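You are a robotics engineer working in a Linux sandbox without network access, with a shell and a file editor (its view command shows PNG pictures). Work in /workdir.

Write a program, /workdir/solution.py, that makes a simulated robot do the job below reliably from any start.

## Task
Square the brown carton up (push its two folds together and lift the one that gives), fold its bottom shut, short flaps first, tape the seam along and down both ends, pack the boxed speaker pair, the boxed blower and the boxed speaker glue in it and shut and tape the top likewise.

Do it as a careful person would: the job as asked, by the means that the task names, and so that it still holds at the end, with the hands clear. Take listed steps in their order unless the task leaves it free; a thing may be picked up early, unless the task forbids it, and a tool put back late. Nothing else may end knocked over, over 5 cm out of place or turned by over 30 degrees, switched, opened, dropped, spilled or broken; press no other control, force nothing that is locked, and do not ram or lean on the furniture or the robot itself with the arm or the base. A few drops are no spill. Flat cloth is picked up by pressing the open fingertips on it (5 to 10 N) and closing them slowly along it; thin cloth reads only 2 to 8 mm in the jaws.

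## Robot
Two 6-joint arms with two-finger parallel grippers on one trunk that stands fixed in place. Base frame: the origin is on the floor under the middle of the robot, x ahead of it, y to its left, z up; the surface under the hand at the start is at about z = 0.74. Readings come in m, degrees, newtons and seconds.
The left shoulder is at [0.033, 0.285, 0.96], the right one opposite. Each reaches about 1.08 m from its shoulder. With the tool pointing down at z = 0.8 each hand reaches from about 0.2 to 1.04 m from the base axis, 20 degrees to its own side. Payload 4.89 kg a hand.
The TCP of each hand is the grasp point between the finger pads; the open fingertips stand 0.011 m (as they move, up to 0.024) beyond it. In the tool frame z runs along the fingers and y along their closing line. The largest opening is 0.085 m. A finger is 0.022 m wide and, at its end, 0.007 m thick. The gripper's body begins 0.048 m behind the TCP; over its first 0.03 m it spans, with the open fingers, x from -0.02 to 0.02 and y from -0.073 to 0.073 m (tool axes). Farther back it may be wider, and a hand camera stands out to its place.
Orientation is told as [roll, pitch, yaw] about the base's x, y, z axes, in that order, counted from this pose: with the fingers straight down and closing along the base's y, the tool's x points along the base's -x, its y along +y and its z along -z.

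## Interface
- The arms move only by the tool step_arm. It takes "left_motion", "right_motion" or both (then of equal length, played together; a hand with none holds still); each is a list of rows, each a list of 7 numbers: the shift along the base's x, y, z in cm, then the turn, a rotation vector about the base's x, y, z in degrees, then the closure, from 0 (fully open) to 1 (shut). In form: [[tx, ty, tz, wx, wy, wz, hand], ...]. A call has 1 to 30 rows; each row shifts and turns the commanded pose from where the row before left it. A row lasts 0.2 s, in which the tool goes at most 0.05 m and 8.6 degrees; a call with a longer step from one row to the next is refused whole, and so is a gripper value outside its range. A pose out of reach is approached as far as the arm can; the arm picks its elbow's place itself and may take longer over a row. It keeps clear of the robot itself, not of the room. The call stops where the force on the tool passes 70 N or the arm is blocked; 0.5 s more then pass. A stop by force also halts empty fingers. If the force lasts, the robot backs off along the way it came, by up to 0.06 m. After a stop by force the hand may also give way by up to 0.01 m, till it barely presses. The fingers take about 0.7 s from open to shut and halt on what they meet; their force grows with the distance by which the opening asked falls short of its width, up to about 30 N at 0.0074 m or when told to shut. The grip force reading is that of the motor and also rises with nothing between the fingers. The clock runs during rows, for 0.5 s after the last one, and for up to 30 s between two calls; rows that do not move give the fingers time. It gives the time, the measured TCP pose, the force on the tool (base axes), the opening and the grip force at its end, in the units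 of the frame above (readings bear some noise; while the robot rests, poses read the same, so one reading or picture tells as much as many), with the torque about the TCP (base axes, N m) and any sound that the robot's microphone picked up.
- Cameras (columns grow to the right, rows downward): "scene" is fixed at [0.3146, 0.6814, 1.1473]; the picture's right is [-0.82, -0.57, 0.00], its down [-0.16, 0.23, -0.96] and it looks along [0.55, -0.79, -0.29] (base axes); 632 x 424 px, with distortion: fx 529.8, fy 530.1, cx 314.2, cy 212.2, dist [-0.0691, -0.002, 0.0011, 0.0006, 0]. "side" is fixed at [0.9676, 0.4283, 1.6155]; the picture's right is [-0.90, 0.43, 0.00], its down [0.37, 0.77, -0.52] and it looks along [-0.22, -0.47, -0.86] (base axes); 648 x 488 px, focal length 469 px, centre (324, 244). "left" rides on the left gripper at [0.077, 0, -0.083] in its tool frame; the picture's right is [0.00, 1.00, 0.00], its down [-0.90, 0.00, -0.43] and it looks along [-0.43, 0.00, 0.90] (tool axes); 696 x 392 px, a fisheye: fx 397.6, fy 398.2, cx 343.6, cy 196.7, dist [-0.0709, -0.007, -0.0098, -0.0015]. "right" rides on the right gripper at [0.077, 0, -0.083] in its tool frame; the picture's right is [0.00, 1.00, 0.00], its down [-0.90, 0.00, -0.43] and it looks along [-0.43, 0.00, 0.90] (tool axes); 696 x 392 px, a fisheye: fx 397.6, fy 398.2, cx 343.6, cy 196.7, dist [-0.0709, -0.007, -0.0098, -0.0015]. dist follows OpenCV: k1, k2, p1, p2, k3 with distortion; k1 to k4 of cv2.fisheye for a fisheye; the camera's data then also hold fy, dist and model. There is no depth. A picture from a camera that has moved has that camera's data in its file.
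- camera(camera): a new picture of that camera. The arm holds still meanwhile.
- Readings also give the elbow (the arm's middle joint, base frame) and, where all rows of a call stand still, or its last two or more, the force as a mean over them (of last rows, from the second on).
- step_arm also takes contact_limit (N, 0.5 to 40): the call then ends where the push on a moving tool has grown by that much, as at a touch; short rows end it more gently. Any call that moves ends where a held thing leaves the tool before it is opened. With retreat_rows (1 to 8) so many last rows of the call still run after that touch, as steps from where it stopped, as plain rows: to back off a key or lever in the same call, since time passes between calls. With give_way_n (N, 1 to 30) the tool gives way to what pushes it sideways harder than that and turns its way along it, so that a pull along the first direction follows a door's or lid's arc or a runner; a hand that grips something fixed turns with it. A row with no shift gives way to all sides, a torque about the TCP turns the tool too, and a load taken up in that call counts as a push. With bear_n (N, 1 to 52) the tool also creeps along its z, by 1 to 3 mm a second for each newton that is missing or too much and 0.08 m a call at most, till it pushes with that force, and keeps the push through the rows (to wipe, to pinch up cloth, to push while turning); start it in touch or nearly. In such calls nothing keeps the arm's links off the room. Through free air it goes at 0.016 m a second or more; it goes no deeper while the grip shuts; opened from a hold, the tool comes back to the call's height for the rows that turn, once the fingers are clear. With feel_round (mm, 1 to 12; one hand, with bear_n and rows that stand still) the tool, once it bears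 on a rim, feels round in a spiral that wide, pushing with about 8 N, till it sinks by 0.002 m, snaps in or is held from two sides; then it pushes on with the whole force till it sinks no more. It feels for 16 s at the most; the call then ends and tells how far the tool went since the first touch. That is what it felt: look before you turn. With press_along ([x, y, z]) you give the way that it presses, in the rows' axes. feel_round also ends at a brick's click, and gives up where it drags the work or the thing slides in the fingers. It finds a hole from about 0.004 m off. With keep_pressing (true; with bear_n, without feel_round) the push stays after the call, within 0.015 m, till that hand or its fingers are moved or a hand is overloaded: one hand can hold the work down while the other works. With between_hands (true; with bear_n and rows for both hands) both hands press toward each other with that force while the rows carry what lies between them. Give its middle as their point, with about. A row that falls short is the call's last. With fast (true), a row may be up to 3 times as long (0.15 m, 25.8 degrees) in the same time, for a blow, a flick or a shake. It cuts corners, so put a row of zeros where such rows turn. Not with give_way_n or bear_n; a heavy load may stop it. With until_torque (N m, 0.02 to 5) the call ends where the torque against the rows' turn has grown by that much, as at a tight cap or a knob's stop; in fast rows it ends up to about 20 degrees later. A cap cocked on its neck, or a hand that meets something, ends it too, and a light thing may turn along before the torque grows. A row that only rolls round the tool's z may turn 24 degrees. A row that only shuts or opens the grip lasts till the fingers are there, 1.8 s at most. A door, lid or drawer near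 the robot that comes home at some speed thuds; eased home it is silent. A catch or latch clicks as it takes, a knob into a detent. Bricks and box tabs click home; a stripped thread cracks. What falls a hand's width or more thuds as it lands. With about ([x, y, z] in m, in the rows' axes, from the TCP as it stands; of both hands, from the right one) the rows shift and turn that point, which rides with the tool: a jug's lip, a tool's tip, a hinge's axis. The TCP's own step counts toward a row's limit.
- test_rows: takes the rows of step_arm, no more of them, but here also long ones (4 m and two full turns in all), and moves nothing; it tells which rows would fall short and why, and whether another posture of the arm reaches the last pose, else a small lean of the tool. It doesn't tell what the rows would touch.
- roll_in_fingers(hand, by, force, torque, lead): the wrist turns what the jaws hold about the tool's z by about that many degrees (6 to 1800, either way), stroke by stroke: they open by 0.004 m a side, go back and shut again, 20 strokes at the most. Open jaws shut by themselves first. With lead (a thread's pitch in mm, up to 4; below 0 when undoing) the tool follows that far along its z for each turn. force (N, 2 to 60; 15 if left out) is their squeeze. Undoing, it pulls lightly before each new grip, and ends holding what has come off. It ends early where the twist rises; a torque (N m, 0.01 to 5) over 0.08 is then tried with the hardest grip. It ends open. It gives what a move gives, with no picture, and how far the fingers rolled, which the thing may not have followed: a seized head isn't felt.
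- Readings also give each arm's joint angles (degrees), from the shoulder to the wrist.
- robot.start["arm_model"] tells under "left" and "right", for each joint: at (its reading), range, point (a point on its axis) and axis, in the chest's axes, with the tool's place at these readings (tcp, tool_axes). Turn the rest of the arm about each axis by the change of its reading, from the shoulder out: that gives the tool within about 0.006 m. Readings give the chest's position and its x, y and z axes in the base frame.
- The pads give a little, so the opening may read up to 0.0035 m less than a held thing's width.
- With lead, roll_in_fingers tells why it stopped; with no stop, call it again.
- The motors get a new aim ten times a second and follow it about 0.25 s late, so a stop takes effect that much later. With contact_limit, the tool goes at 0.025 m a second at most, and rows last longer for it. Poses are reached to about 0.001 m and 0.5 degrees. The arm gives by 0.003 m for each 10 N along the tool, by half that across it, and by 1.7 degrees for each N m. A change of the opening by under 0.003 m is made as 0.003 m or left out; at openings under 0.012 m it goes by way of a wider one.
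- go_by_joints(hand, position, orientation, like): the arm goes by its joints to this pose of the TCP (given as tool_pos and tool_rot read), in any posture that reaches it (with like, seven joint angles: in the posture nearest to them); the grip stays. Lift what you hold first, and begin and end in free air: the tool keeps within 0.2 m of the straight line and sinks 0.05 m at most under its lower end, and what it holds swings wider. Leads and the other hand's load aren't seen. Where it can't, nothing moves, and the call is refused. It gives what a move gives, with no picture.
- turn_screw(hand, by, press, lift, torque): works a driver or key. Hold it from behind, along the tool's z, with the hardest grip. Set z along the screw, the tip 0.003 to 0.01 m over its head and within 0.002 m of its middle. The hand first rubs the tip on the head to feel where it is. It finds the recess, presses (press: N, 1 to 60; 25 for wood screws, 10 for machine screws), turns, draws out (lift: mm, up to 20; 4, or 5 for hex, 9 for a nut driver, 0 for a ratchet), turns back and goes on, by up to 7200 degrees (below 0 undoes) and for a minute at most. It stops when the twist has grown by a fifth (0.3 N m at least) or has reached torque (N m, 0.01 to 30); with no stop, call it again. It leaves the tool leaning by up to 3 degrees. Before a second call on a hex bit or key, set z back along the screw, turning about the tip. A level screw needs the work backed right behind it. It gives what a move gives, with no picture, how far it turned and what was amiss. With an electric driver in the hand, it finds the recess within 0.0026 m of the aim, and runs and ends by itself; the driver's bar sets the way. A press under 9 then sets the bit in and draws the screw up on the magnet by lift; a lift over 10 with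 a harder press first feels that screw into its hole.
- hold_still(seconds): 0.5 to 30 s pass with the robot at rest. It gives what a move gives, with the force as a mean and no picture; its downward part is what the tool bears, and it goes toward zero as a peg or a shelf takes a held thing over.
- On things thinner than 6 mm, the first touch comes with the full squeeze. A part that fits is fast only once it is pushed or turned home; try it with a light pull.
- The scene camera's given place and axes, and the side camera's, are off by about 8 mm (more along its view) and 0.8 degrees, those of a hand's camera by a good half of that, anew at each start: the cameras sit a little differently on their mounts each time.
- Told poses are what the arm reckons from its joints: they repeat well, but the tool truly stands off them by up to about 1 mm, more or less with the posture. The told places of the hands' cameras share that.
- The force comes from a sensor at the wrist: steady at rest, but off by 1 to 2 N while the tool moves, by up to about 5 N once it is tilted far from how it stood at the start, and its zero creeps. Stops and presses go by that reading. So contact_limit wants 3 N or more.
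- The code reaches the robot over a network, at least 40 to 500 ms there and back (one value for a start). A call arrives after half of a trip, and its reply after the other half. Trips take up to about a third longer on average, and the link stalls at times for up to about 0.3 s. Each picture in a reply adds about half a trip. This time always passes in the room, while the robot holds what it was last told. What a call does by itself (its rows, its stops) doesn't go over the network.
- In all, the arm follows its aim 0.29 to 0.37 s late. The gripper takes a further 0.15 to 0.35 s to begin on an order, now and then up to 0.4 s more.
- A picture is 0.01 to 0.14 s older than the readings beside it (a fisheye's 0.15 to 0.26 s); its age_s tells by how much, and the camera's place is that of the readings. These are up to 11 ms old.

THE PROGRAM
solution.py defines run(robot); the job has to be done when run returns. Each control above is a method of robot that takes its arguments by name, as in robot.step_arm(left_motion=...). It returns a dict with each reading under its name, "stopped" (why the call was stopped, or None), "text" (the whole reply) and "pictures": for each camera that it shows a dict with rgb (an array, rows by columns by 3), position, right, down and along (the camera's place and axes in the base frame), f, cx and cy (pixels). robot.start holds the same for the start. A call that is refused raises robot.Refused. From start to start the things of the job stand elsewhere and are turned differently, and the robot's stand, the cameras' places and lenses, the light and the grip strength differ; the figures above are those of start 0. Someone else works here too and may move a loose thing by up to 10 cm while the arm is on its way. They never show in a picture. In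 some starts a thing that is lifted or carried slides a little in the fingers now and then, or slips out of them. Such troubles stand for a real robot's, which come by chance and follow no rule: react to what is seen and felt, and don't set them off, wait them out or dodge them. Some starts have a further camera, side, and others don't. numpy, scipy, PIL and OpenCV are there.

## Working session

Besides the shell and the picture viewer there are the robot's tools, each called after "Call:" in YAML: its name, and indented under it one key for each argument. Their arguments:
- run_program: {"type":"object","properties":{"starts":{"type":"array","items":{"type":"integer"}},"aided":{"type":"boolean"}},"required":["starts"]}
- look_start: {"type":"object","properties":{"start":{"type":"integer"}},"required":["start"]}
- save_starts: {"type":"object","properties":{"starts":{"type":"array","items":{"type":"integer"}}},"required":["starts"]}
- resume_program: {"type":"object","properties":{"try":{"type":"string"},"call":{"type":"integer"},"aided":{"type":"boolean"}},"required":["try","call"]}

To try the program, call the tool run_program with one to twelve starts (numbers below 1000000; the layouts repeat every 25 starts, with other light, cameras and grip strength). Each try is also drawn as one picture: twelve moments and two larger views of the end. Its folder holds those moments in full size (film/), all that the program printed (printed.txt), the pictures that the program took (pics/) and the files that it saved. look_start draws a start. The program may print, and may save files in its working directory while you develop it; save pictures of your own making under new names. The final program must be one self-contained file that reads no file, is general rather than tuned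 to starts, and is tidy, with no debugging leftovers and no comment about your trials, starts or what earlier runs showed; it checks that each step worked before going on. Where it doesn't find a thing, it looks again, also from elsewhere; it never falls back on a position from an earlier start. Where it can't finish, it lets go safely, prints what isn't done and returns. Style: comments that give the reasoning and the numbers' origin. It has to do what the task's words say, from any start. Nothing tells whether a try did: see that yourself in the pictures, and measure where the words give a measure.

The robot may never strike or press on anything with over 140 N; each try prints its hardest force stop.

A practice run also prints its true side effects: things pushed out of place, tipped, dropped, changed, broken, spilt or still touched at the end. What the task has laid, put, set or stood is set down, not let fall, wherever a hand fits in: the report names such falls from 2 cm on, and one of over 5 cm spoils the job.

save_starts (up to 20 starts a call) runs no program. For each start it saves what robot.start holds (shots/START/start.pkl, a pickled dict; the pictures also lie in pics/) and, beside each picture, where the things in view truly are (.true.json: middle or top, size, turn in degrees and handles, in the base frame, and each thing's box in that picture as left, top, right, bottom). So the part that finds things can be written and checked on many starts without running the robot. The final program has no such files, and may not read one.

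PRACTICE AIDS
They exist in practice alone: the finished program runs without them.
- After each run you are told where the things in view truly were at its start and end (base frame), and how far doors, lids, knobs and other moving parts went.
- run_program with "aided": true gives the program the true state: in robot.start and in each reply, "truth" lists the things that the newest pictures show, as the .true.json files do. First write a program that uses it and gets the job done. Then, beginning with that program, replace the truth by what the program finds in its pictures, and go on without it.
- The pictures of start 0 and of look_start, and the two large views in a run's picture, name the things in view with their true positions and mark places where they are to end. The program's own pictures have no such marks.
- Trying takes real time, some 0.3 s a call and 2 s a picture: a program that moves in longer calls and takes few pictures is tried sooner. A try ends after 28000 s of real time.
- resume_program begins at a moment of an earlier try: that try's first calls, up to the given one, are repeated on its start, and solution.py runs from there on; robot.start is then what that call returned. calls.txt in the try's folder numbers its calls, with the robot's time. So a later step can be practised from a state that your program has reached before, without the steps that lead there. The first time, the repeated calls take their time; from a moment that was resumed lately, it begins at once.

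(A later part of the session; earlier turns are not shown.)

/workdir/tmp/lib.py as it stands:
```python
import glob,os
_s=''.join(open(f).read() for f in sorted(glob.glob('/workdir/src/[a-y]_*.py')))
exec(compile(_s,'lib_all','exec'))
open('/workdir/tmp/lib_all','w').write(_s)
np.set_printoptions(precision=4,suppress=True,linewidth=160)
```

```bash
cd /workdir && cat src/f_fold.py src/g_tools.py
```

```text
# ---------------------------------------------------------------------------------------------
# Handling the carton
# ---------------------------------------------------------------------------------------------

def fold_finger(place, hand, y, z, lean=0):
    """A shut hand beside the lying carton, with the edge of its tips at y and its camera outward."""
    s = SIDE[hand]
    return tips(place.at(0, y, z), place.Q @ rot(X, -s * lean) @ rot(Z, -90 * s) @ DOWN, 0.0, -0.011)


def open_up(arms, place, goal):
    """Push the flat carton's folds together, bring it to goal, and lift the right fold."""
    flat = LENGTH + WIDTH

    def fingers(place, gap, z=0.001):
        return {'left': fold_finger(place, 'left', gap, z), 'right': fold_finger(place, 'right', -flat - gap, z)}

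    arms.both(fingers(place, 0.009, 0.12), fingers(place, 0.009, 0.05))
    zero = arms.force('left') - arms.force('right')
    arms.both(fingers(place, 0.009), step=0.005, contact_limit=6)
    if max(arms.aim[hand].p[2] - fingers(place, 0)[hand].p[2] for hand in HANDS) > 0.003:
        raise Trouble('a finger came down on something beside the folds')
    arms.both(fingers(place, 0.002), step=0.003)
    gap = arms.squeeze(lambda gap: fingers(place, gap), 0.002, place.Q @ Y, 12, zero)
    arms.both(*[fingers(place.toward(goal, k), gap, 0.002) for k in np.linspace(0, 1, 9)],
              fingers(goal, gap), step=0.012, turn=3)
    # Friction at the fingertip has to raise the fold, so the push must be firm.
    arms.squeeze(lambda gap: fingers(goal, gap), gap, goal.Q @ Y, 42, zero, least=-0.016)
    arms.shift('right', 0.02 * Z, step=0.002)

    def under_fold(angle):
        """The right finger against the rising fold, 6 mm above its tip and 2 mm into it."""
        return fold_finger(goal, 'right', -LENGTH - WIDTH * cos(angle) - BOARD * sin(angle) + 0.002,
                           BOARD + WIDTH * sin(angle) - BOARD * cos(angle) - 0.006)

    arms.move(fold_finger(goal, 'left', -0.002, 0.001)._replace(rows=4), under_fold(18)._replace(rows=4))
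    arms.move(right=[under_fold(angle) for angle in range(25, 61, 7)], step=0.01)
    arms.move(left=fold_finger(goal, 'left', -0.005, 0.014, 35), step=0.01, turn=4)
    # Card springs back by about half, so 100 degrees leave it standing at about 50.
    arms.move(right=[under_fold(angle) for angle in (*range(65, 101, 5), *range(90, 39, -10))], step=0.01)
    arms.move(Pose(arms.aim['left'].p + goal.Q @ vec(0, 0.04, 0.06)),
              Pose(arms.aim['right'].p + goal.Q @ vec(0, -0.06, 0.08)), step=0.02)


def overbend(arms, carton, furthest):
    """Push the lying carton past square, so that it springs back to square.

    The right hand takes the upper right edge between its tips, which also keeps the carton down.
    """
    place, width = carton.place, 0.03

    def cradle(angle, depth=0.0):
        R = rot(X, min(50, 90 - angle / 2)) @ DOWN
        downward, normal = -R[:, 1], vec(0, -sin(angle), -cos(angle))
        # One tip lies on the top wall; slide it along until the other lies on the side wall.
        along = (BOARD - width * (downward @ normal) - BOARD * normal[2]) / normal[1]
        upper = vec(0, -LENGTH - WIDTH * cos(angle) + along, 2 * BOARD + WIDTH * sin(angle))
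        return tips(place.at(*(upper + downward * width / 2 + R[:, 2] * depth)), place.Q @ R, width)

    now = carton.corner
    stop = fold_finger(place, 'left', 0.002 - 0.01 / math.tan(math.radians(now)), 0.016, 35)
    arms.move([fold_finger(place, 'left', 0.06, 0.14, 35), fold_finger(place, 'left', 0.02, 0.04, 35), stop],
              [raised(cradle(now, -0.09), 0.05), cradle(now, -0.07), cradle(now, -0.02)], step=0.025)
    arms.move(right=cradle(now), step=0.005)
    arms.move(right=[cradle(angle) for angle in np.linspace(now, 95, 8)] + [cradle(102, 0.002)], step=0.01)
    arms.shift('left', place.Q @ vec(0, 0.13, 0.1), step=0.02)
    arms.move(right=[cradle(angle, 0.002) for angle in np.linspace(102, furthest, 5)], step=0.006)
    arms.move(right=[cradle(angle, 0.001) for angle in np.linspace(furthest, 90, 6)]
              + [cradle(85, -0.003), cradle(80, -0.003), cradle(75, -0.05)], step=0.01)


def quarter_turn(arms, carton, goal, goal_height, clear):
    """Take the carton between both hands and tip it a quarter turn away from the robot.

    Its middle goes to goal by way of the height clear. Each hand touches with both tips, 60 mm
    apart, which keeps it from swinging.
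    """
    start, start_height, half = carton.place, carton.waist, FLANK + BOARD / 2
    if carton.stance == 'lying':
        start = Place(*start.at(0, -LENGTH / 2 - WIDTH / 2 * cos(carton.corner), 0)[:2], start.heading)
        half = END + BOARD / 2

    def hands(place, z, share, gap):
        poses = {}
        for (hand, s), pitch in zip(SIDE.items(), (65, 55)):
            R = place.Q @ rot(Y, 90 * share - pitch) @ rot(X, -40 * s) @ rot(Z, -90 * s) @ DOWN
            poses[hand] = tips(place.at(0, s * (half + gap), z), R, 0.06, -0.011)
        return poses

    arms.both(hands(start, start_height + 0.12, 0, 0.06), hands(start, start_height, 0, 0.025))
    zero = arms.force('left') - arms.force('right')
    arms.both(hands(start, start_height, 0, 0.001), step=0.005)
    # 9 N carry its 1 N with much to spare and do not bend the walls.
    gap = arms.squeeze(lambda gap: hands(start, start_height, 0, gap), 0.001, start.Q @ Y, 9, zero)
    arms.both(hands(start, clear, 0, gap), step=0.02)
    arms.both(*[hands(start.toward(goal, k), clear, k, gap) for k in np.linspace(0, 1, 16)])
    arms.both(hands(goal, goal_height + 0.01, 1, gap), step=0.015)
    arms.both(hands(goal, goal_height - 0.002, 1, gap), step=0.004)
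    arms.both(hands(goal, goal_height - 0.002, 1, 0.012), step=0.005)
    arms.both(hands(goal, goal_height + 0.03, 0.8, 0.035), hands(goal, goal_height + 0.12, 0.3, 0.07))


def swivel(arms, carton, goal):
    """Pinch both raised short flaps and set the carton down at goal. This keeps it square."""
    def hands(share, z, width, rows=1):
        now = carton._replace(place=carton.place.toward(goal, share))
        poses = {}
        for hand, s in SIDE.items():
            R = now.Q @ rot(X, 0 if s > 0 else 15) @ rot(Z, 90) @ DOWN
            poses[hand] = tips(now.at(-s * END, 0, z), R, 0.03)._replace(width=width, rows=rows)
        return poses

    arms.both(hands(0, 0.115, 0.04), hands(0, 0.095, 0.04))
    if arms.both(hands(0, 0.04, 0.04), step=0.005, contact_limit=6):
        raise Trouble('a finger came down on a flap')
    arms.both(hands(0, 0.04, 0.0, 6))
    if not all(0.0005 < arms.opening(hand) < 0.008 for hand in HANDS):
        raise Trouble('a short flap is not between the fingers')
    arms.both(*[hands(k, 0.044, 0.0) for k in np.linspace(0, 1, 15)], hands(1, 0.04, 0.0))
    arms.both(hands(1, 0.04, 0.03, 4), hands(1, 0.105, 0.03), step=0.02)


def bend_short_flaps(arms, carton):
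    """Fold both short flaps in at once, so that the pushes cancel and the light carton stays put."""
    def hands(angle, gap=0.0, up=0.0):
        poses = {}
        for hand, s in SIDE.items():
            # Leaning apart keeps the wrists clear of each other.
            ahead = -10 if s > 0 else 10 * min(1, angle / 60)
            R = carton.Q @ rot(X, -15 * s) @ rot(Y, ahead) @ rot(Z, 90 * s) @ DOWN
            off = BOARD / 2 + gap + 0.007 * cos(angle) + 0.004 * sin(angle)
            x, z = END - 0.052 * sin(angle) + off * cos(angle), 0.052 * cos(angle) + off * sin(angle)
            poses[hand] = tips(carton.at(-s * x, -s * 0.009, z - TUCK + up), R, 0.0)
        return poses

    arms.both(hands(0, 0.015, 0.06))
    if arms.both(hands(0, 0.015), step=0.005, contact_limit=6):
        raise Trouble('a finger came down on a flap')
    arms.both(*[hands(angle) for angle in range(0, 101, 10)], step=0.008)
    arms.both(hands(90), hands(75), hands(60), hands(45), hands(45, up=0.07), step=0.015)


def crease_near_flap(arms, carton):
    """Pinch the near flap flat against its wall. Only from that far does it spring back to level."""
    R = carton.Q @ rot(Z, 90) @ DOWN

    def astride(width, z, outside=0.005, rows=1):
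        return tips(carton.at(-END - BOARD / 2 - outside + width / 2, 0, z), R, width)._replace(rows=rows)

    arms.move(left=[astride(0.048, 0.11), astride(0.048, 0.06)])
    if arms.move(left=astride(0.048, -0.032), step=0.005, contact_limit=12):
        raise Trouble('a finger came down on the rim')
    arms.move(left=[astride(0.03, -0.032, 0, 4), astride(0.01, -0.032, 0, 8)])
    arms.move(left=astride(0.058, -0.032, rows=5))
    arms.move(left=astride(0.058, 0.1), step=0.02)


def fold_long_flaps(arms, carton):
    """Hold the far flap down and fold the long flaps over it, the left one first.

    The hand that is not folding presses on the carton, which would otherwise slide away.
    """
    Q = carton.Q

    def on_far_flap(z, width=0.036):
        """One tip on the far rim and the other, a little lower, on the flap."""
        return tips(carton.at(END - 0.023, -0.022, z - TUCK), Q @ rot(X, 5) @ rot(Y, -3) @ rot(Z, 90) @ DOWN, width)

    def on_long_flap(hand, angle, gap=0.0, up=0.0):
        s = SIDE[hand]
        R = Q @ rot(Y, -20 if s > 0 else 0) @ rot(X, -s * (30 if s > 0 else 35)) @ DOWN
        off = BOARD / 2 + gap + 0.006 * cos(angle) + 0.004 * sin(angle)
        y, z = FLANK - 0.056 * sin(angle) + off * cos(angle), 0.056 * cos(angle) + off * sin(angle)
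        return tips(carton.at(0.04, s * y, z + up), R, 0.0)

    def fold(hand):
        arms.one(hand, on_long_flap(hand, 0, 0.03, 0.06), on_long_flap(hand, 0, 0.012), step=0.025)
        zero = arms.force(hand)
        if arms.one(hand, *[on_long_flap(hand, angle) for angle in range(0, 86, 5)], step=0.005, contact_limit=12):
            raise Trouble(f'the {hand} flap is caught on a short flap')
        return zero

    arms.move(right=[on_far_flap(0.11), on_far_flap(0.07)])
    zero = arms.force('right')
    arms.move(right=on_far_flap(0.004), step=0.008)
    arms.press('right', -Z, 18, zero)
    arms.press('left', -Z, 15, fold('left'))
    arms.move(right=[on_far_flap(0.01, 0.04), on_far_flap(0.11, 0.04)], step=0.015)
    arms.press('right', -Z, 10, fold('right'))
    arms.both(*[{hand: on_long_flap(hand, angle, up=up) for hand in HANDS}
                for angle, up in ((80, 0), (65, 0), (50, 0), (35, 0), (35, 0.06))], step=0.012)


# ---------------------------------------------------------------------------------------------
# Handling the boxes
# ---------------------------------------------------------------------------------------------

def slide(arms, hand, top, offsets, force=7):
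    """Press a fingertip on top of a thing and draw it over the table.

    The tip holds better (friction about 0.5) than the table (0.3), and the hand can lean far
    out, so this also fetches what cannot be gripped from above.
    """
    heading = bearing(outward(hand, top))
    for lean in range(15, 61, 5):
        # Leaning far, the camera goes on the upper side to stay clear of the table.
        spin = 0 if lean <= 30 else 160 * SIDE[hand]
        R = rot(Z, heading) @ rot(Y, -lean) @ DOWN @ rot(Z, spin)
        pose = tips(top, R, 0.0, 0.011 * cos(spin))
        if span(hand, raised(pose, 0.03)) < STRETCH - 0.005:
            break
    arms.one(hand, raised(pose, 0.15), raised(pose, 0.025))
    if not arms.one(hand, raised(pose, -0.007), step=0.004, contact_limit=4):
        raise Trouble('the thing to slide is not under the finger')
    for offset in offsets:
        if norm(offset) > 0.001:
            arms.shift(hand, offset, step=0.012, bear_n=force, press_along=[0, 0, -1])
    arms.shift(hand, 0.02 * Z, step=0.01)
    arms.shift(hand, 0.12 * Z)


# How each box is packed: the place of its middle along the carton, what it lies on (height over
# the table), how far from its middle it is gripped, and how far the hand leans back. The open
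# hand only fits on the carton's centre line, so the small boxes go on the long one; all keep to
# the far part, where the near flap does not sweep when it is creased. Offsets and leans keep the
# camera off the near flap and the hand's back off the far one.
Berth = namedtuple('Berth', 'x floor offset lean')
BERTHS = {'speaker pair': Berth(0.019, 0.007, 0.0, 0),
          'blower': Berth(0.004, 0.037, 0.012, 0),
          'speaker glue': Berth(0.074, 0.037, 0.0, 15)}


def box_grip(box):
    """The left hand's grip on a box, with its tips 9 mm over the box's underside."""
    berth = BERTHS[box.name]
    tip = vec(berth.offset, 0, 0.009 + 0.011 * sin(berth.lean))
    return Grip(*tips(tip, rot(Y, -berth.lean) @ DOWN, box.size[1]).p, berth.lean)


def pick_box(arms, box):
    width = box.size[1]
    grip = box_grip(box).on(box.place)._replace(width=width + 0.018)
    arms.move(left=[raised(grip, 0.15), raised(grip, 0.04)])
    if arms.move(left=grip, step=0.005, contact_limit=5):
        raise Trouble(f'a finger came down on something at the {box.name}')
    arms.set_opening('left', 0.0)
    if abs(arms.opening('left') - width + 0.001) > 0.004:
        raise Trouble(f'the {box.name} is not between the fingers')
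    arms.holding.add('left')
    arms.shift('left', 0.05 * Z, step=0.02)


def carry(arms, hand, pose):
    """Rise to the height of a pose before going over to it, and only then come down."""
    here = arms.aim[hand].p
    high = max(here[2], pose.p[2])
    arms.one(hand, Pose(vec(*here[:2], high)), pose._replace(p=vec(*pose.p[:2], high)), pose)


def set_down(arms, hand, pose, below, highest=np.inf):
    """Lower what a hand holds until it rests, at most below under pose, and let go of it."""
    arms.one(hand, raised(pose, -below), step=0.005, contact_limit=5)
    if arms.aim[hand].p[2] - pose.p[2] > highest:
        raise Trouble('what was being set down met something on the way')
    arms.holding.discard(hand)
    arms.set_opening(hand, arms.opening(hand) + 0.012)
    arms.shift(hand, -0.04 * arms.aim[hand].R[:, 2], step=0.01)


def put_back(arms, hand, grip, place):
    """Lay what a hand holds on the table."""
    pose = grip.on(place)
    carry(arms, hand, raised(pose, 0.17))
    arms.one(hand, raised(pose, 0.04), step=0.03)
    set_down(arms, hand, pose, 0.012)
    arms.shift(hand, 0.14 * Z)


# ---------------------------------------------------------------------------------------------
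# Handling the tape gun
# ---------------------------------------------------------------------------------------------

# The gun's weight turns it nose down between the pads until the handle's end rests against the
# palm, at a lean of about 35 degrees. Taken like that from the first, it has nowhere to sag to.
GUN_GRIP = Grip(-0.054, HANDLE[1], HANDLE[2] - 0.001, 33)


def take_gun(arms, gun):
    grip = GUN_GRIP.on(gun.place)._replace(width=0.048)
    over = grip._replace(p=grip.p - 0.05 * grip.R[:, 2])
    arms.move(right=[raised(over, 0.12), over])
    if arms.move(right=grip, step=0.005, contact_limit=6):
        raise Trouble('a finger came down on the gun')
    arms.set_opening('right', 0.0)
    if not 0.017 < arms.opening('right') < 0.027:
        raise Trouble("the gun's handle is not between the fingers")
    arms.holding.add('right')
    arms.shift('right', 0.03 * Z, step=0.005)
    arms.shift('right', 0.17 * Z, step=0.02)


def tape_seam(arms, carton, grip):
    """Roll tape up the far end, along the seam and down the near end, and cut it there.

    The left hand holds the flaps shut and the carton still: first across the seam at the near
    end, then, once the tape holds the flaps, beside the roller's way. Tape takes about 4 N to
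    stick, and the gun turns in the fingers from about 11 N on, so the roller bears with 7.
    """
    Q, tail = carton.Q, -0.044

    def across_seam(z):
        return tips(carton.at(-0.055, 0, z), Q @ rot(Y, -25) @ DOWN, 0.08, 0.011)

    def beside_seam(y, z):
        return tips(carton.at(0, y, z), Q @ rot(X, -45) @ rot(Z, 90) @ DOWN, 0.08, -0.011)

    def hold_down(*poses):
        arms.move(left=list(poses[:-1]))
        zero = arms.force('left')
        arms.move(left=poses[-1], step=0.008)
        arms.press('left', -Z, 22, zero)

    def gun_at(x, z, tilt, y=0.0):
        """The roller at a point and across the seam, the nose down and swung outward by tilt."""
        axes = Q @ rot(Y, -tilt) @ np.column_stack([-Z, X, -Y])
        return Pose(carton.at(x, y, z) + axes @ (grip[:3] - ROLLER), axes @ grip.on(ORIGIN).R)

    def roll(x, z, tilt, way=None, stiffness=None, force=7):
        """Roll to a point, then bear along way. Gives how much further that took the roller."""
        arms.move(right=gun_at(x, z, tilt), step=0.005, turn=4)
        return 0.0 if way is None else arms.press('right', Q @ way, force, weight, stiffness)

    hold_down(across_seam(0.12), across_seam(0.075), across_seam(0.004))
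    arms.move(right=[gun_at(0.15, 0.0, -5, -0.16), gun_at(0.15, -0.03, -5), gun_at(0.145, tail, -5)])
    arms.rest()
    weight = arms.force('right')

    x = END + ROLLER_RADIUS - 0.003
    for z in np.linspace(tail, -0.003, 4):
        x -= roll(x, z, -5, -X, 800)
    # The grip has given by some millimetres, so the way round the edge counts from the wall as felt.
    roll(x, 0.007, -5)
    z = 0.012
    roll(x - 0.006, z, -5)
    for x in (x - 0.018, 0.05, 0.01):
        z -= roll(x, z, -5, -Z, 3000)

    arms.move(left=across_seam(0.012)._replace(width=WIDE), step=0.005)
    arms.shift('left', 0.03 * Z)
    hold_down(Pose(arms.aim['left'].p + Q @ vec(0, 0.16, 0.02)), beside_seam(0.12, 0.05),
              beside_seam(0.055, 0.015), beside_seam(0.055, 0.003))

    # Tilted by 70 degrees the roll clears the rim while the roller goes down the near end, and
    # the wall's push has little leverage to prise the fingers apart.
    for x, tilt in ((-0.02, 20), (-0.05, 45), (-0.075, 62), (-END + 0.008, 70)):
        z -= roll(x, z, tilt, -Z, 3000)
    x = -END - BOARD / 2 - ROLLER_RADIUS
    roll(x + 0.006, z - 0.001, 70)
    roll(x - 0.001, z - 0.006, 70)
    roll(x - 0.004, -0.004, 70)
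    arms.rest()
    weight, arms.heard = arms.force('right'), ''  # the sensor's zero has changed with the tilt
    # The grip gives, so the tail is measured by ear: the roll rips for every 2 cm, and three rips
    # take it halfway down the wall. Further down it would run onto the other seam's tail.
    for z in (-0.008, -0.018, *np.arange(-0.026, -0.048, -0.004)):
        x += roll(x, z, 70, X, 1200, 6.5)
        if z < -0.02 and arms.heard.count('rip') >= 3:
            break

    # Tilting back brings the blade onto the tape.
    arms.heard = ''
    for tilt in range(40, 21, -3):
        roll(x - 0.005, z, tilt)
        if 'snap' in arms.heard:
            break
    arms.move(right=gun_at(x - 0.04, z, 45), step=0.01)
    arms.move(left=beside_seam(0.055, 0.015)._replace(width=WIDE), step=0.005)
    arms.move(left=beside_seam(0.17, 0.12))
    arms.move(right=[gun_at(-0.15, 0.05, 45, -0.03), gun_at(0.05, 0.05, 10, -0.22)])
    if 'snap' not in arms.heard:
        raise Trouble('the tape was not heard to part')
```

```bash
cd /workdir && cat src/h_plan.py src/i_job.py src/z_dev.py src/build.py
```

```text
# ---------------------------------------------------------------------------------------------
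# Making room: the boxes go to the left, where they are out of the way and can be picked up
# ---------------------------------------------------------------------------------------------

def outline(heading, size):
    """Points around a rectangle about the origin, 25 mm apart at most."""
    corners = [vec(sx * size[0], sy * size[1], 0) / 2 for sx, sy in ((1, 1), (-1, 1), (-1, -1), (1, -1))]
    points = [np.linspace(a, b, math.ceil(norm(b - a) / 0.025), endpoint=False)
              for a, b in zip(corners, corners[1:] + corners[:1])]
    return (np.vstack(points) @ rot(Z, heading).T)[:, :2]


def distance_to(points, place, size):
    """How far points lie outside a rectangle (below zero: inside)."""
    over = np.abs((points - place[:2]) @ place.Q[:2, :2]) - np.asarray(size[:2]) / 2
    return norm(np.maximum(over, 0)) + np.minimum(over.max(-1), 0)


def flat_footprint(carton):
    return (Place(*carton.place.at(0, -(LENGTH + WIDTH) / 2, 0)[:2], carton.place.heading),
            (HEIGHT + 2 * FLAP, LENGTH + WIDTH))


def shortfall(wanted, value):
    return np.maximum(0, wanted - value)


def plan_room(boxes, table, obstacles):
    """Where the boxes should lie, as they are turned now; those that lie well stay."""
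    grid = np.stack(np.meshgrid(np.arange(0.5, 1.05, 0.01), np.arange(0.1, 0.5, 0.01)), -1).reshape(-1, 2)
    spots, shapes, costs = {}, {}, {}
    for name, place in boxes.items():
        spots[name] = np.vstack([place[:2], grid])
        shapes[name] = spots[name][:, None] + outline(place.heading, BOXES[name])
        way = norm(spots[name] - place[:2])
        # The hands work up to y = 0.15 beside the carton; an upright hand reaches 0.88 m out.
        cost = (10 * shortfall(0.15, shapes[name][..., 1].min(1))
                + 20 * shortfall(0.025, table.margin(shapes[name]).min(1))
                + 8 * shortfall(norm(spots[name] - (MIRROR @ SHOULDER)[:2]), 0.88)
                + 0.05 * way + 0.08 * (way > 0))
        for obstacle in obstacles:
            cost += 10 * shortfall(0.05, distance_to(shapes[name], *obstacle).min(1))
        costs[name] = cost

    def cost_among(name, others):
        # A finger needs 20 mm between two boxes; ask for more, as sliding is not exact.
        return costs[name] + sum(6 * shortfall(0.035, distance_to(shapes[name], place, BOXES[other]).min(1))
                                 for other, place in others.items() if other != name)

    best, chance = (np.inf, boxes), np.random.default_rng(0)
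    for attempt in range(12):
        picks = {name: 0 if attempt == 0 else chance.choice(np.argsort(costs[name])[:150]) for name in boxes}
        for name in list(chance.permutation(list(boxes))) * 3:
            plan = {n: Place(*spots[n][picks[n]], boxes[n].heading) for n in boxes}
            picks[name] = cost_among(name, plan).argmin()
        plan = {n: Place(*spots[n][picks[n]], boxes[n].heading) for n in boxes}
        total = sum(costs[n][picks[n]] + cost_among(n, plan)[picks[n]] for n in boxes)
        best = min(best, (total, plan), key=lambda entry: entry[0])
    return best[1]


def next_slide(boxes, plan, obstacles):
    """The box that can go to its planned place most freely, and the legs of its way."""
    options = []
    for name, place in boxes.items():
        x, y = vec(*plan[name][:2]) - place[:2]
        if math.hypot(x, y) < 0.001:
            continue
        others = obstacles + [(boxes[other], BOXES[other]) for other in boxes if other != name]
        for bend in ((x / 2, y / 2), (0, y), (x, 0), (x / 2, y), (x, y / 2)):
            way = np.vstack([np.linspace((0, 0), bend, 12), np.linspace(bend, (x, y), 12)])
            swept = place[:2] + way[:, None] + outline(place.heading, BOXES[name])
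            rub = sum(shortfall(0.01, distance_to(swept, *other).min(1)).sum() for other in others)
            legs = [vec(*bend, 0), vec(x - bend[0], y - bend[1], 0)]
            options.append((rub + 0.01 * sum(map(norm, legs)), name, legs))
    return min(options, key=lambda option: option[0])[1:] if options else None


# ---------------------------------------------------------------------------------------------
# The job. Every step looks, acts and looks again, until a look shows that it is done.
# ---------------------------------------------------------------------------------------------

TRIES = 4


def short_flaps_in(carton):
    return min(carton.flaps[FAR], carton.flaps[NEAR]) > 30


def long_flaps_in(carton):
    return min(carton.flaps[LEFT], carton.flaps[RIGHT]) > 30


class Job:
    def __init__(self, robot):
        self.arms = Arms(robot)
        self.eyes = Eyes(self.arms)
        self.table = self.bench = self.carton = self.gun = None
        self.boxes = {}  # those still on the table, by name

    def steps(self):
        return [('look the table over', self.survey),
                ('make room', self.make_room),
                ('square the carton up', self.square),
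                ('stand it on its head', self.upend),
                ("fold the bottom's short flaps", self.fold_short),
                ("fold the bottom's long flaps", self.fold_long),
                ('tape the bottom', self.tape),
                ('turn the carton over', self.turn_over),
                ('pack the boxes', self.pack),
                ("fold the top's short flaps", self.fold_short),
                ("fold the top's long flaps", self.fold_long),
                ('tape the top', self.tape)]

    def attempt(self, action, *arguments):
        """Do something; after trouble, get the hands clear. Tells whether it went through."""
        try:
            action(*arguments)
            return True
        except Trouble as trouble:
            print(f'Trouble: {trouble}')
            self.arms.withdraw()
            return False

    def look(self):
        self.carton = self.eyes.find(self.carton)

    def work(self, action, **outcome):
        """Act on the carton, and see whether it has the outcome, is as it was, or is in between."""
        guesses = [self.carton._replace(**outcome), self.carton]
        went_through = self.attempt(action, self.arms, self.carton)
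        self.carton = self.eyes.find(*guesses if went_through else reversed(guesses))
        return went_through

    def until(self, done):
        """Count tries for as long as the carton is not as wanted."""
        for count in itertools.count():
            if done(self.carton):
                return
            if count == TRIES:
                raise Lost('the carton does not do as it should')
            yield count

    def survey(self):
        self.table, self.carton, self.gun, boxes = self.eyes.survey()
        self.boxes = {box.name: box for box in boxes}
        # The carton is worked on as near as the table and the gun hand allow. Turned by
        # -22 degrees, both ends of its seam are within that hand's range.
        x = next(x for x in np.arange(0.7, 1.3, 0.005) if self.table.margin(vec(x, -0.06)) > 0.095)
        self.bench = Place(x, -0.06, -22)

    def make_room(self):
        obstacles = [flat_footprint(self.carton)]
        for _ in range(2 * TRIES):
            self.boxes = {name: self.eyes.find(box) for name, box in self.boxes.items()}
            places = {name: box.place for name, box in self.boxes.items()}
            move = next_slide(places, plan_room(places, self.table, obstacles), obstacles)
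            if not move:
                return
            name, legs = move
            box = self.boxes[name]
            if self.attempt(slide, self.arms, 'left', box.place.at(0, 0, box.size[2]), legs):
                self.boxes[name] = box._replace(place=box.place.moved(sum(legs)))

    def square(self):
        gun = np.vstack(self.gun.solids())[:, :2]
        goal = Place(self.bench.x, max(-0.05, gun[:, 1].max() + 0.055 + LENGTH + WIDTH), 0)
        self.look()
        for _ in self.until(lambda carton: carton.corner > 20):
            place = self.carton.place
            folds = {'left': fold_finger(place, 'left', 0.01, 0.05),
                     'right': fold_finger(place, 'right', -LENGTH - WIDTH - 0.01, 0.05)}
            if (distance_to(gun, *flat_footprint(self.carton)).min() < 0.05
                    or any(span(hand, folds[hand]) > STRETCH - 0.005 for hand in HANDS)):
                # Pushed at its middle, it slides without turning.
                middle = vec(0, -(LENGTH + WIDTH) / 2, 0.008)
                way = goal.at(*middle) - place.at(*middle)
                self.work(lambda arms, _: slide(arms, 'right', place.at(*middle), [way]), place=place.moved(way))
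            self.work(lambda arms, carton: open_up(arms, carton.place, goal), place=goal, corner=41)
        for _ in self.until(lambda carton: carton.corner > 76):
            self.work(lambda arms, carton: overbend(arms, carton, 137), corner=82)

    def upend(self):
        goal = self.bench._replace(heading=10)
        upended = Carton('upended', goal._replace(heading=goal.heading - 90), 90)
        for _ in self.until(lambda carton: carton.stance == 'upended'):
            self.work(lambda arms, carton: quarter_turn(arms, carton, goal, upended.waist, 0.17), **upended._asdict())
        for _ in self.until(self.at_bench):
            self.work(lambda arms, carton: swivel(arms, carton, self.bench), place=self.bench)

    def at_bench(self, carton):
        return norm(vec(*carton.place[:2]) - self.bench[:2]) < 0.025 and abs(carton.place.heading - self.bench.heading) < 8

    def fold_short(self):
        for _ in self.until(short_flaps_in):
            self.work(bend_short_flaps, flaps=(0, 50, 0, 50))

    def fold_long(self):
        for _ in self.until(long_flaps_in):
            # The outline does not show how far the near flap lies in; the long flaps will tell.
            if self.work(crease_near_flap, flaps=(*self.carton.flaps[:NEAR], 90)):
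                self.work(fold_long_flaps, flaps=(51, 88, 51, 90))

    def tape(self):
        for _ in range(TRIES):
            self.gun = self.eyes.find(self.gun)
            if not self.attempt(take_gun, self.arms, self.gun):
                continue
            grip = self.eyes.gun_grip(self.gun, GUN_GRIP)
            if not grip:
                raise Lost('the gun is not to be seen in the hand')
            self.look()
            self.attempt(tape_seam, self.arms, self.carton, grip)
            grip = self.eyes.gun_grip(self.gun, grip)
            if not grip:
                raise Lost('the gun is not to be seen in the hand')
            put_back(self.arms, 'right', grip, self.gun.place)
            self.carton = self.eyes.find(self.carton._replace(flaps=(90,) * 4), self.carton)
            bare = self.eyes.bare_parts(self.carton)
            if not bare:
                return
            raise Lost(f'no tape on {bare}')
        raise Lost('the tape does not go on')

    def turn_over(self):
        tipped = self.carton._replace(stance='tipped', place=self.bench._replace(heading=-10))
        for _ in self.until(lambda carton: carton.stance == 'tipped'):
            self.work(lambda arms, carton: quarter_turn(arms, carton, tipped.place, tipped.waist, 0.18), **tipped._asdict())
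        upright = Carton('upright', self.bench, 180 - self.carton.corner)
        for _ in self.until(lambda carton: carton.stance == 'upright'):
            self.work(lambda arms, carton: quarter_turn(arms, carton, self.bench, upright.waist, 0.15), **upright._asdict())
        for _ in self.until(self.at_bench):
            self.work(lambda arms, carton: swivel(arms, carton, self.bench), place=self.bench)

    def pack(self):
        for name in BOXES:
            for _ in range(TRIES):
                box = self.eyes.find(self.boxes[name])
                heading = nearest_angle(box.place.heading, self.bench.heading, box.period)
                box = self.boxes[name] = box._replace(place=box.place._replace(heading=heading))
                self.attempt(self.stow, box)
                if 'left' in self.arms.holding:
                    put_back(self.arms, 'left', box_grip(box), box.place)
                self.look()
                if self.eyes.is_inside(self.carton, box):
                    break
            else:
                raise Lost(f'the {name} does not go in')
        self.look()

    def stow(self, box):
        """Pick a box up, carry it over the raised flaps and set it down in its berth."""
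        berth, carton, planned = BERTHS[box.name], self.carton, box_grip(box)
        place = carton.place.moved(berth.x * carton.Q @ X)
        clear = carton.rim + FLAP + 0.018
        pick_box(self.arms, box)
        carry(self.arms, 'left', raised(planned.on(place), clear))
        grip = self.eyes.box_grip(box, planned)
        if not grip or norm(vec(*grip[:3]) - planned[:3]) > 0.01 or abs(grip.lean - planned.lean) > 10:
            raise Trouble(f'the {box.name} has slipped in the fingers')
        set_down(self.arms, 'left', raised(planned.on(place), berth.floor), berth.floor + 0.004, 0.012)
        self.arms.move(left=raised(planned.on(place), clear + 0.01), step=0.025)


def run(robot):
    job = Job(robot)
    for name, step in job.steps():
        step()
import pickle, io, base64, sys, traceback
class Dev:
    """wraps the robot: counts calls, keeps the truth, saves pictures and states"""
    def __init__(s, robot, calls=0):
        s.r = robot; s.start = robot.start; s.calls = calls; s.T = {}; s.n = 0; s.shots = {}; s.take(robot.start); s.clock = 0
    def take(s, rep):
        for t in rep.get('truth') or []: s.T[t['name']] = t
        s.clock = rep.get('clock', getattr(s, 'clock', 0))
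        return rep
    def __getattr__(s, name):
        def call(**kw):
            s.calls += 1; rep = s.take(getattr(s.r, name)(**kw))
            if name == 'camera': s.shots[kw['camera']] = rep['pictures'][kw['camera']]
            if name == 'step_arm':
                f = sys._getframe(1); names = []
                while f and len(names) < 2:
                    if f.f_code.co_name not in ('play', 'move', 'both', 'one', 'shift', 'set_opening'): names.append('%s:%d' % (f.f_code.co_name, f.f_lineno))
                    f = f.f_back
                hs = [h for h in HANDS if h + '_motion' in kw]
                with open('trace.txt', 'a') as o:
                    o.write('%d %s %s %s %s %s\n' % (s.calls, '<'.join(names), ' '.join('%s p%s F%s w%.3f' % (h[0].upper(), np.round(rep[h + '_tool_pos'], 3).tolist(), np.round(rep[h + '_wrist_force']).astype(int).tolist(), rep[h + '_width']) for h in hs).replace(', ', ',') + ''.join(' o%s' % np.round(rep[h + '_wrist_force']).astype(int).tolist() for h in HANDS if h not in hs and norm(vec(*rep[h + '_wrist_force'])) > 3).replace(', ', ','), s.brief(), (rep['stopped'] or '')[:60], ' '.join(re.findall(r'heard: .*', rep['text']))))
            return rep
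        return call
    def now(s, n): return s.T.get('brown carton ' + n, {}).get('now', -1)
    def brief(s):
        c = s.T.get('brown carton')
        if not c: return ''
        return 'C%s y%.0f t%.0f a%.0f b%s t%s' % (str(c['centre']).replace(' ', ''), c['yaw'], c['tilt'], 180 - s.now('back wall'), *['/'.join('%.0f' % s.now(w + ' ' + e + ' flap') for w in ws) for e, ws in (('bottom', ('front', 'right', 'back', 'left')), ('top', ('front', 'left', 'back', 'right')))])
    def say(s, *a):
        def f(x):
            if isinstance(x, float): return '%.3f' % x if abs(x) < 1.5 else '%.1f' % x
            if isinstance(x, (tuple, list, np.ndarray)): return '(' + ' '.join(f(v) for v in x) + ')'
            return str(x)
        print('[%d]' % s.calls, *[f(x) for x in a])
    def record(s, tag, pics, poses):
        pickle.dump(dict(tag=tag, pics=pics, poses=poses, truth=s.T), open('rec_%04d_%s.pkl' % (s.calls, tag), 'wb'))
    def carton(s, stance, like):
        c = s.T['brown carton']; f = vec(*c['centre']); a = 180 - s.now('back wall')
        if stance == 'lying':
            h = c['yaw'] + 90
            return Carton(stance, Place(*(f + rot(Z, h) @ Y * 0.11)[:2], h), a)
        m = (f + vec(*s.T['brown carton back wall']['centre'])) / 2
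        e, ws = ('bottom', ('front', 'right', 'back', 'left')) if stance == 'upended' else ('top', ('front', 'left', 'back', 'right'))
        return Carton(stance, Place(m[0], m[1], nearest_angle(c['yaw'], like, 180)), a if stance == 'upended' else 180 - a, tuple(s.now(w + ' ' + e + ' flap') for w in ws))
    def place(s, n): return Place(*s.T[n]['centre'][:2], s.T[n]['yaw'])
    def boxes(s, names): return {n: s.place('boxed ' + n) for n in names}
    def gun(s): return s.place('red tape gun')
    def grip(s, p, R):
        g = s.T['red tape gun']; v = R[:, 1]
        d = vec(*g['centre']) - vec(*g['handles'][0]); u = unit(d - v * (d @ v))
        G = np.column_stack([u, v, np.cross(u, v)]); pl = G.T @ (p - vec(*g['centre'])); Rl = G.T @ R
        return Grip(pl[0], pl[1], pl[2] + 0.029, bearing((-Rl[2, 2], Rl[0, 2])))
    def judge(s, t):
        try:
            if isinstance(t, Carton):
                if t.stance == 'tipped': return ''
                tr = s.carton(t.stance, t.place.heading); p = tr.place; extra = [] if abs(tr.corner - t.corner) < 2.5 and (t.stance == 'lying' or all(abs(a - b) < 15 for a, b in zip(tr.flaps[:3], t.flaps))) else ['STATE', tr.corner, tr.flaps]
            else: p = s.gun() if isinstance(t, Gun) else s.place('boxed ' + t.name); extra = []
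        except KeyError: return ''
        e = vec(t.place.x - p.x, t.place.y - p.y, nearest_angle(t.place.heading - p.heading, 0, t.period)) * (1e3, 1e3, 1)
        return ['OFF', e, *extra] if norm(e[:2]) > 3.5 or abs(e[2]) > 2.5 or extra else ''
def hook():
    shoot, find, survey, grip, attempt, bare = Eyes.shoot, Eyes.find, Eyes.survey, Eyes.grip, Job.attempt, Eyes.bare_parts
    def shoot2(self, **poses):
        DEV.shots = {}; out = shoot(self, **poses)
        if RECORD: DEV.record(sys._getframe(1).f_code.co_name, DEV.shots, {h: tuple(self.arms.measured(h)) for h in HANDS})
        return out
    def find2(self, *guesses):
        n = DEV.calls; t = find(self, *guesses); j = DEV.judge(t); g = guesses[0]
        moved = norm(vec(*t.place[:2]) - g.place[:2]) > 0.02 or abs(nearest_angle(t.place.heading - g.place.heading, 0, t.period)) > 10
        if j or moved or DEV.calls - n > 5: DEV.say('find', t.name, t, 'calls', DEV.calls - n, *(['GUESS', g.place] if moved else []), *j)
        return t
    def survey2(self):
        table, c, g, bs = out = survey(self)
        DEV.say('table', table, 'C', c.place, 'G', g.place, *[x for t in (c, g, *bs) if DEV.judge(t) for x in (t.name, *DEV.judge(t))])
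        return out
    def grip2(self, hand, thing, g, pictures):
        out = grip(self, hand, thing, g, pictures)
        if not out or norm(vec(*out[:3]) - g[:3]) > 0.004 or abs(out.lean - g.lean) > 4:
            DEV.say('grip', thing.name, out, 'was', g, *(['true', DEV.grip(*self.arms.measured(hand)[:2])] if hand == 'right' and 'red tape gun' in DEV.T else []))
        return out
    def attempt2(self, action, *a):
        def act(*a):
            try: action(*a)
            except Trouble as e:
                DEV.say('at', *['%s:%d' % (f.name, f.lineno) for f in traceback.extract_tb(e.__traceback__)][1:4], DEV.brief()); raise
        return attempt(self, act, *a)
    Eyes.shoot, Eyes.find, Eyes.survey, Eyes.grip, Job.attempt = shoot2, find2, survey2, grip2, attempt2
RECORD = True
class P(pickle.Pickler):
    def persistent_id(s, o):
        if isinstance(o, Dev): return 'DEV'
        if isinstance(o, type) and globals().get(o.__name__) is o and o.__module__ == __name__: return o.__name__
class U(pickle.Unpickler):
    def persistent_load(s, n): return globals()[n]
def run(robot):
    global DEV
    DEV = Dev(robot, FROM_CALL); hook(); marks = []
    if STATE: job, T = U(io.BytesIO(base64.b64decode(STATE))).load(); DEV.T = {**T, **DEV.T}
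    else: job = Job(DEV)
    for i, (name, step) in enumerate(job.steps()):
        if i < FIRST: continue
        with open('state_%02d_%d.pkl' % (i, DEV.calls), 'wb') as o: P(o).dump((job, DEV.T))
        if i >= LAST: break
        marks.append('%d@%d' % (i, DEV.calls))
        try: step()
        except (Trouble, Lost) as e:
            DEV.say('FAILED', e, ['%s:%d' % (f.name, f.lineno) for f in traceback.extract_tb(e.__traceback__)][1:]); break
    else: marks.append('DONE')
    DEV.say(*marks, 't=%.0f' % DEV.clock, DEV.brief())
"""build.py [try step] [-last N]: writes ../solution.py (dev build)"""
import sys,glob,base64,re,os,json
a=sys.argv[1:]; last=99
if '-last' in a: i=a.index('-last'); last=int(a[i+1]); del a[i:i+2]
os.chdir(os.path.dirname(os.path.abspath(__file__)))
src=''.join(open(f).read() for f in sorted(glob.glob('[a-y]_*.py')))
state,first,call='',0,0
if a:
    d=glob.glob('../runs/%03d_*'%int(a[0]))[0]; first=int(a[1]); f=glob.glob(d+'/state_%02d_*.pkl'%first)[0]
    call=int(re.search(r'_(\d+)\.pkl',f).group(1)); state=base64.b64encode(open(f,'rb').read()).decode()
    print('resume',os.path.basename(d),call)
src+='\n\n'+open('z_dev.py').read()+f'FIRST, LAST, FROM_CALL = {first}, {last}, {call}\nSTATE = {state!r}\n'
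open('../solution.py','w').write(src); compile(src,'s','exec')
```

```bash
cd /workdir && cat tmp/vt.py tmp/t4.py tmp/recs.py tmp/tr.sh; ls runs | tail -15; ls runs/051_start12 | head -50; nproc
```

```text
from lib import *
import pickle,time
exec(open('/workdir/src/z_dev.py').read().split('class P(')[0])
class Tr(Dev):
    def __init__(s,T): s.T=T
def load(run): 
    out=[]
    for d in run.split('+'):
        out+=[(f,pickle.load(open(f,'rb'))) for f in sorted(glob.glob('/workdir/runs/%s/rec_*'%d))]
    return out
def draw(p,thing,rgb):
    solids,colours=thing.solids(),thing.colours
    im=cv2.resize(rgb[...,::-1].copy(),None,fx=2,fy=2,interpolation=cv2.INTER_CUBIC)
    im[cv2.resize(np.isnan(p.raw_tint[...,0]).astype(np.uint8),None,fx=2,fy=2)>0,0]=140
    c,n,f=p.find_edges(solids,colours,3); px=p.pixels(points_of(np.vstack(solids),c))
    for q,ff in zip(px,f): cv2.circle(im,tuple((2*q+0.5).round().astype(int).tolist()),1,(0,255,0) if abs(ff)<2 else (0,0,255),-1)
    return im[::-1,::-1]
class Replay(Eyes):
    def __init__(s,recs): Eyes.__init__(s,None); s.recs=list(recs); s.k=0
    def free(s,**p): return p
    def shoot(s,**p):
        r=s.recs[s.k][1]; s.k+=1; s.rgb=[d['rgb'] for d in r['pics'].values()]; s.T=Tr(r['truth'])
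        return [Picture(d,s.cameras[h]) for h,d in r['pics'].items()]
from vt import *
import sys
ims=[]
for run in sys.argv[1:]:
    recs=load(run); E=Replay(recs); E.survey()
    for k,(f,r) in enumerate(recs):
        if r['tag']!='bare_parts': continue
        E.k=k; P=E.shoot(); c=E.T.carton('upended' if E.T.T['brown carton']['centre'][2]>0.83 else 'upright',-22)
        for p,rgb,s in zip(P,E.rgb,(-1,1)):
            pts=np.array([[c.at(s*(END+0.0015)+y*cos(c.corner),y,z) for y in np.arange(-0.05,0.05,0.0005)] for z in np.arange(0.01,-0.115,-0.0005)])
            im=np.nan_to_num(p.sample(rgb[...,::-1].astype(np.float32),p.pixels(pts))); im=np.clip(im*130/im.mean(),0,255).astype(np.uint8)
            for z in range(0,111,10): cv2.line(im,(0,20+2*z),(12 if z%50 else 30,20+2*z),(255,255,255),1)
            cv2.putText(im,f[-20:-15]+(' near' if s<0 else ' far'),(40,12),0,0.45,(255,255,0),1); ims.append(im)
while len(ims)%8: ims.append(ims[0]*0)
out=np.vstack([np.hstack(ims[i:i+8]) for i in range(0,len(ims),8)])
cv2.imwrite('s.png',out)
"""recs.py out cols scale pattern... : sheet of the pictures in records"""
import sys,glob,pickle,cv2,numpy as np
out,cols,sc=sys.argv[1],int(sys.argv[2]),float(sys.argv[3]); ims=[]
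for pat in sys.argv[4:]:
  for f in sorted(glob.glob('/workdir/runs/'+pat)):
    r=pickle.load(open(f,'rb'))
    for h,p in r['pics'].items():
        im=cv2.resize(p['rgb'][::-1,::-1,::-1].copy(),None,fx=sc,fy=sc,interpolation=cv2.INTER_AREA)
        cv2.putText(im,f.split('/')[-2][:3]+f.split('rec')[-1][:-4]+' '+h[0],(2,12),0,0.4,(0,255,255),1); ims.append(im)
while len(ims)%cols: ims.append(ims[0]*0)
cv2.imwrite(out,np.vstack([np.hstack(ims[i:i+cols]) for i in range(0,len(ims),cols)]))
#!/bin/bash
# tr.sh run from to
awk -v a=$2 -v b=$3 '$1>=a && $1<=b' runs/$1/trace.txt | sed 's/ w0.000//g; s/C\[[^ ]* //; s/ t90//; s/<[a-z_]*:[0-9]* / /; s/ t[-0-9]*\/[^ ]*//' | cut -c1-170
048_start3
048_start7
049_start0
049_start3
049_start7
050_start3
050_start7
051_start0
051_start1
051_start10
051_start12
051_start13
051_start20
051_start4
051_start6
calls.txt
film
film.png
pics
printed.txt
rec_0004_overview.pkl
rec_0008_overview.pkl
rec_0012_circle.pkl
rec_0015_circle.pkl
rec_0019_circle.pkl
rec_0022_circle.pkl
rec_0025_close_up.pkl
rec_0028_close_up.pkl
rec_0031_close_up.pkl
rec_0035_overview.pkl
rec_0039_overview.pkl
rec_0042_close_up.pkl
rec_0051_close_up.pkl
rec_0054_close_up.pkl
rec_0057_close_up.pkl
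rec_0061_overview.pkl
rec_0065_overview.pkl
rec_0068_close_up.pkl
rec_0077_close_up.pkl
rec_0080_close_up.pkl
rec_0083_close_up.pkl
rec_0087_overview.pkl
rec_0091_overview.pkl
rec_0094_close_up.pkl
rec_0098_overview.pkl
rec_0102_overview.pkl
rec_0106_overview.pkl
rec_0110_overview.pkl
rec_0113_close_up.pkl
rec_0122_close_up.pkl
rec_0125_close_up.pkl
rec_0128_close_up.pkl
rec_0131_close_up.pkl
rec_0140_close_up.pkl
rec_0143_close_up.pkl
rec_0146_close_up.pkl
rec_0150_close_up.pkl
rec_0175_close_up.pkl
rec_0189_close_up.pkl
rec_0207_close_up.pkl
rec_0216_close_up.pkl
rec_0224_close_up.pkl
rec_0233_close_up.pkl
rec_0259_close_up.pkl
rec_0262_close_up.pkl
2
```

```bash
cd /workdir && cat runs/051_start12/printed.txt | cut -c1-260; bash tmp/tr.sh 051_start12 262 310; ls runs/051_start12/film; ls runs/051_start12 | tail -25
```

```text
[22] table (0 0.640 0.340) C (0.787 -0.094 10.7) G (0.867 -0.590 27.8)
[42] find speaker glue (speaker glue (0.878 -0.042 -6.0) 0.000) calls 14 OFF (8.6 -3.3 -1.010)
[68] find speaker glue (speaker glue (0.878 -0.042 -5.7) 0.000) calls 14 OFF (8.7 -3.0 -0.721)
[113] find speaker glue (speaker glue (0.866 -0.040 -4.5) 0.000) calls 33
[128] find blower (blower (0.931 0.261 -34.4) 0.000) calls 6 GUESS (0.911 0.194 24.1)
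[270] grip tape gun (-0.055 -0.018 0.026 38.9) was (-0.054 -0.018 0.028 33) true (-0.056 -0.018 0.025 38.8)
[281] at tape_seam:1278 move:216 C[0.705,-0.128,0.866] y-17 t90 a87 b85/90/86/91 t2/0/2/1
Trouble: stopped in row 24 (right hand): the held thing left the tool; the commanded pose is now the measured one
[286] grip tape gun None was (-0.055 -0.018 0.026 38.9) true (0.163 -0.281 -0.368 169.9)
[289] grip tape gun None was (-0.055 -0.018 0.026 38.9) true (0.163 -0.281 -0.368 169.9)
[290] FAILED the gun is not to be seen in the hand (tape:1543)
[290] 0@0 1@22 2@146 3@189 4@216 5@224 6@259 t=478 C[0.699,-0.127,0.866] y-16 t90 a88 b53/89/53/91 t1/0/1/1
263 take_gun:1235 R p[0.801,-0.641,0.808] F[1,0,0] w0.048 y-17 a87 b51/89/53/91  
264 take_gun:1236 R p[0.826,-0.63,0.766] F[1,1,0] w0.048 y-17 a87 b51/89/53/91  
265 take_gun:1238 R p[0.826,-0.63,0.767] F[-1,0,1] w0.022 y-17 a87 b51/89/53/91  
266 take_gun:1242 R p[0.826,-0.629,0.796] F[1,1,-4] w0.022 y-17 a87 b51/89/53/91  
267 take_gun:1243 R p[0.825,-0.629,0.967] F[1,1,-4] w0.022 y-17 a87 b51/89/53/91  
268 shoot:821<shoot2:1662 L p[0.713,-0.155,1.141] F[0,1,-2] w0.085 R p[0.659,-0.399,1.018] F[1,0,-5] w0.022 y-17 a87 b51/89/53/91  
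271 gun_grip:907 L p[0.659,0.148,1.153] F[0,0,0] w0.085 o[1,0,-5] y-17 a87 b51/89/53/91  
272 shoot:821<shoot2:1662 L p[0.666,0.156,1.15] F[0,-1,-1] w0.085 o[1,0,-4] y-17 a87 b51/89/53/91  
275 hold_down:1262 L p[0.681,-0.045,1.012] F[0,-1,-1] w0.080 o[1,1,-5] y-17 a87 b51/89/53/91  
276 hold_down:1264 L p[0.681,-0.045,0.945] F[-1,-1,7] w0.082 o[1,0,-5] y-17 a87 b71/89/75/91  
277 press:302 L p[0.681,-0.045,0.942] F[0,-1,8] w0.082 o[1,1,-4] y-17 a87 b76/89/79/91  
278 press:302 L p[0.681,-0.045,0.937] F[1,-2,9] w0.083 o[1,1,-4] y-17 a87 b83/90/85/91  
279 press:302 L p[0.681,-0.045,0.933] F[1,-2,12] w0.083 o[0,1,-4] y-17 a87 b89/90/90/91  
280 press:302 L p[0.681,-0.045,0.932] F[0,-1,19] w0.084 o[1,0,-5] y-17 a87 b90/90/90/91  
281 tape_seam:1278 R p[0.916,-0.11,1.068] F[0,1,1] o[-3,0,8] y-17 a87 b85/90/86/91 stopped in row 24 (right hand): the held thing left the tool 
282 withdraw:239 L p[0.681,-0.045,0.94] F[0,-1,5] w0.087 y-17 a87 b75/89/79/91  
283 withdraw:244 L p[0.665,-0.039,1.036] F[0,-1,-2] w0.085 R p[0.916,-0.11,1.067] F[0,1,1] y-16 a88 b53/89/53/91  
284 shoot:821<shoot2:1662 L p[0.714,-0.153,1.135] F[0,1,-2] w0.085 R p[0.66,-0.399,1.02] F[1,0,0] y-16 a88 b53/89/53/91  
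287 shoot:821<shoot2:1662 L p[0.727,-0.147,1.191] F[0,1,-1] w0.085 R p[0.66,-0.399,1.02] F[1,0,0] y-16 a88 b53/89/53/91  
290 gun_grip:907 L p[0.662,0.149,1.146] F[0,0,-1] w0.085 y-16 a88 b53/89/53/91  
00_0s.png
01_24s.png
02_54s.png
03_77s.png
04_103s.png
05_130s.png
06_160s.png
07_200s.png
08_252s.png
09_316s.png
10_393s.png
11_478s.png
rec_0140_close_up.pkl
rec_0143_close_up.pkl
rec_0146_close_up.pkl
rec_0150_close_up.pkl
rec_0175_close_up.pkl
rec_0189_close_up.pkl
rec_0207_close_up.pkl
rec_0216_close_up.pkl
rec_0224_close_up.pkl
rec_0233_close_up.pkl
rec_0259_close_up.pkl
rec_0262_close_up.pkl
rec_0270_gun_grip.pkl
rec_0274_close_up.pkl
rec_0286_gun_grip.pkl
rec_0289_gun_grip.pkl
solution.py
state_00_0.pkl
state_01_22.pkl
state_02_146.pkl
state_03_189.pkl
state_04_216.pkl
state_05_224.pkl
state_06_259.pkl
trace.txt
```

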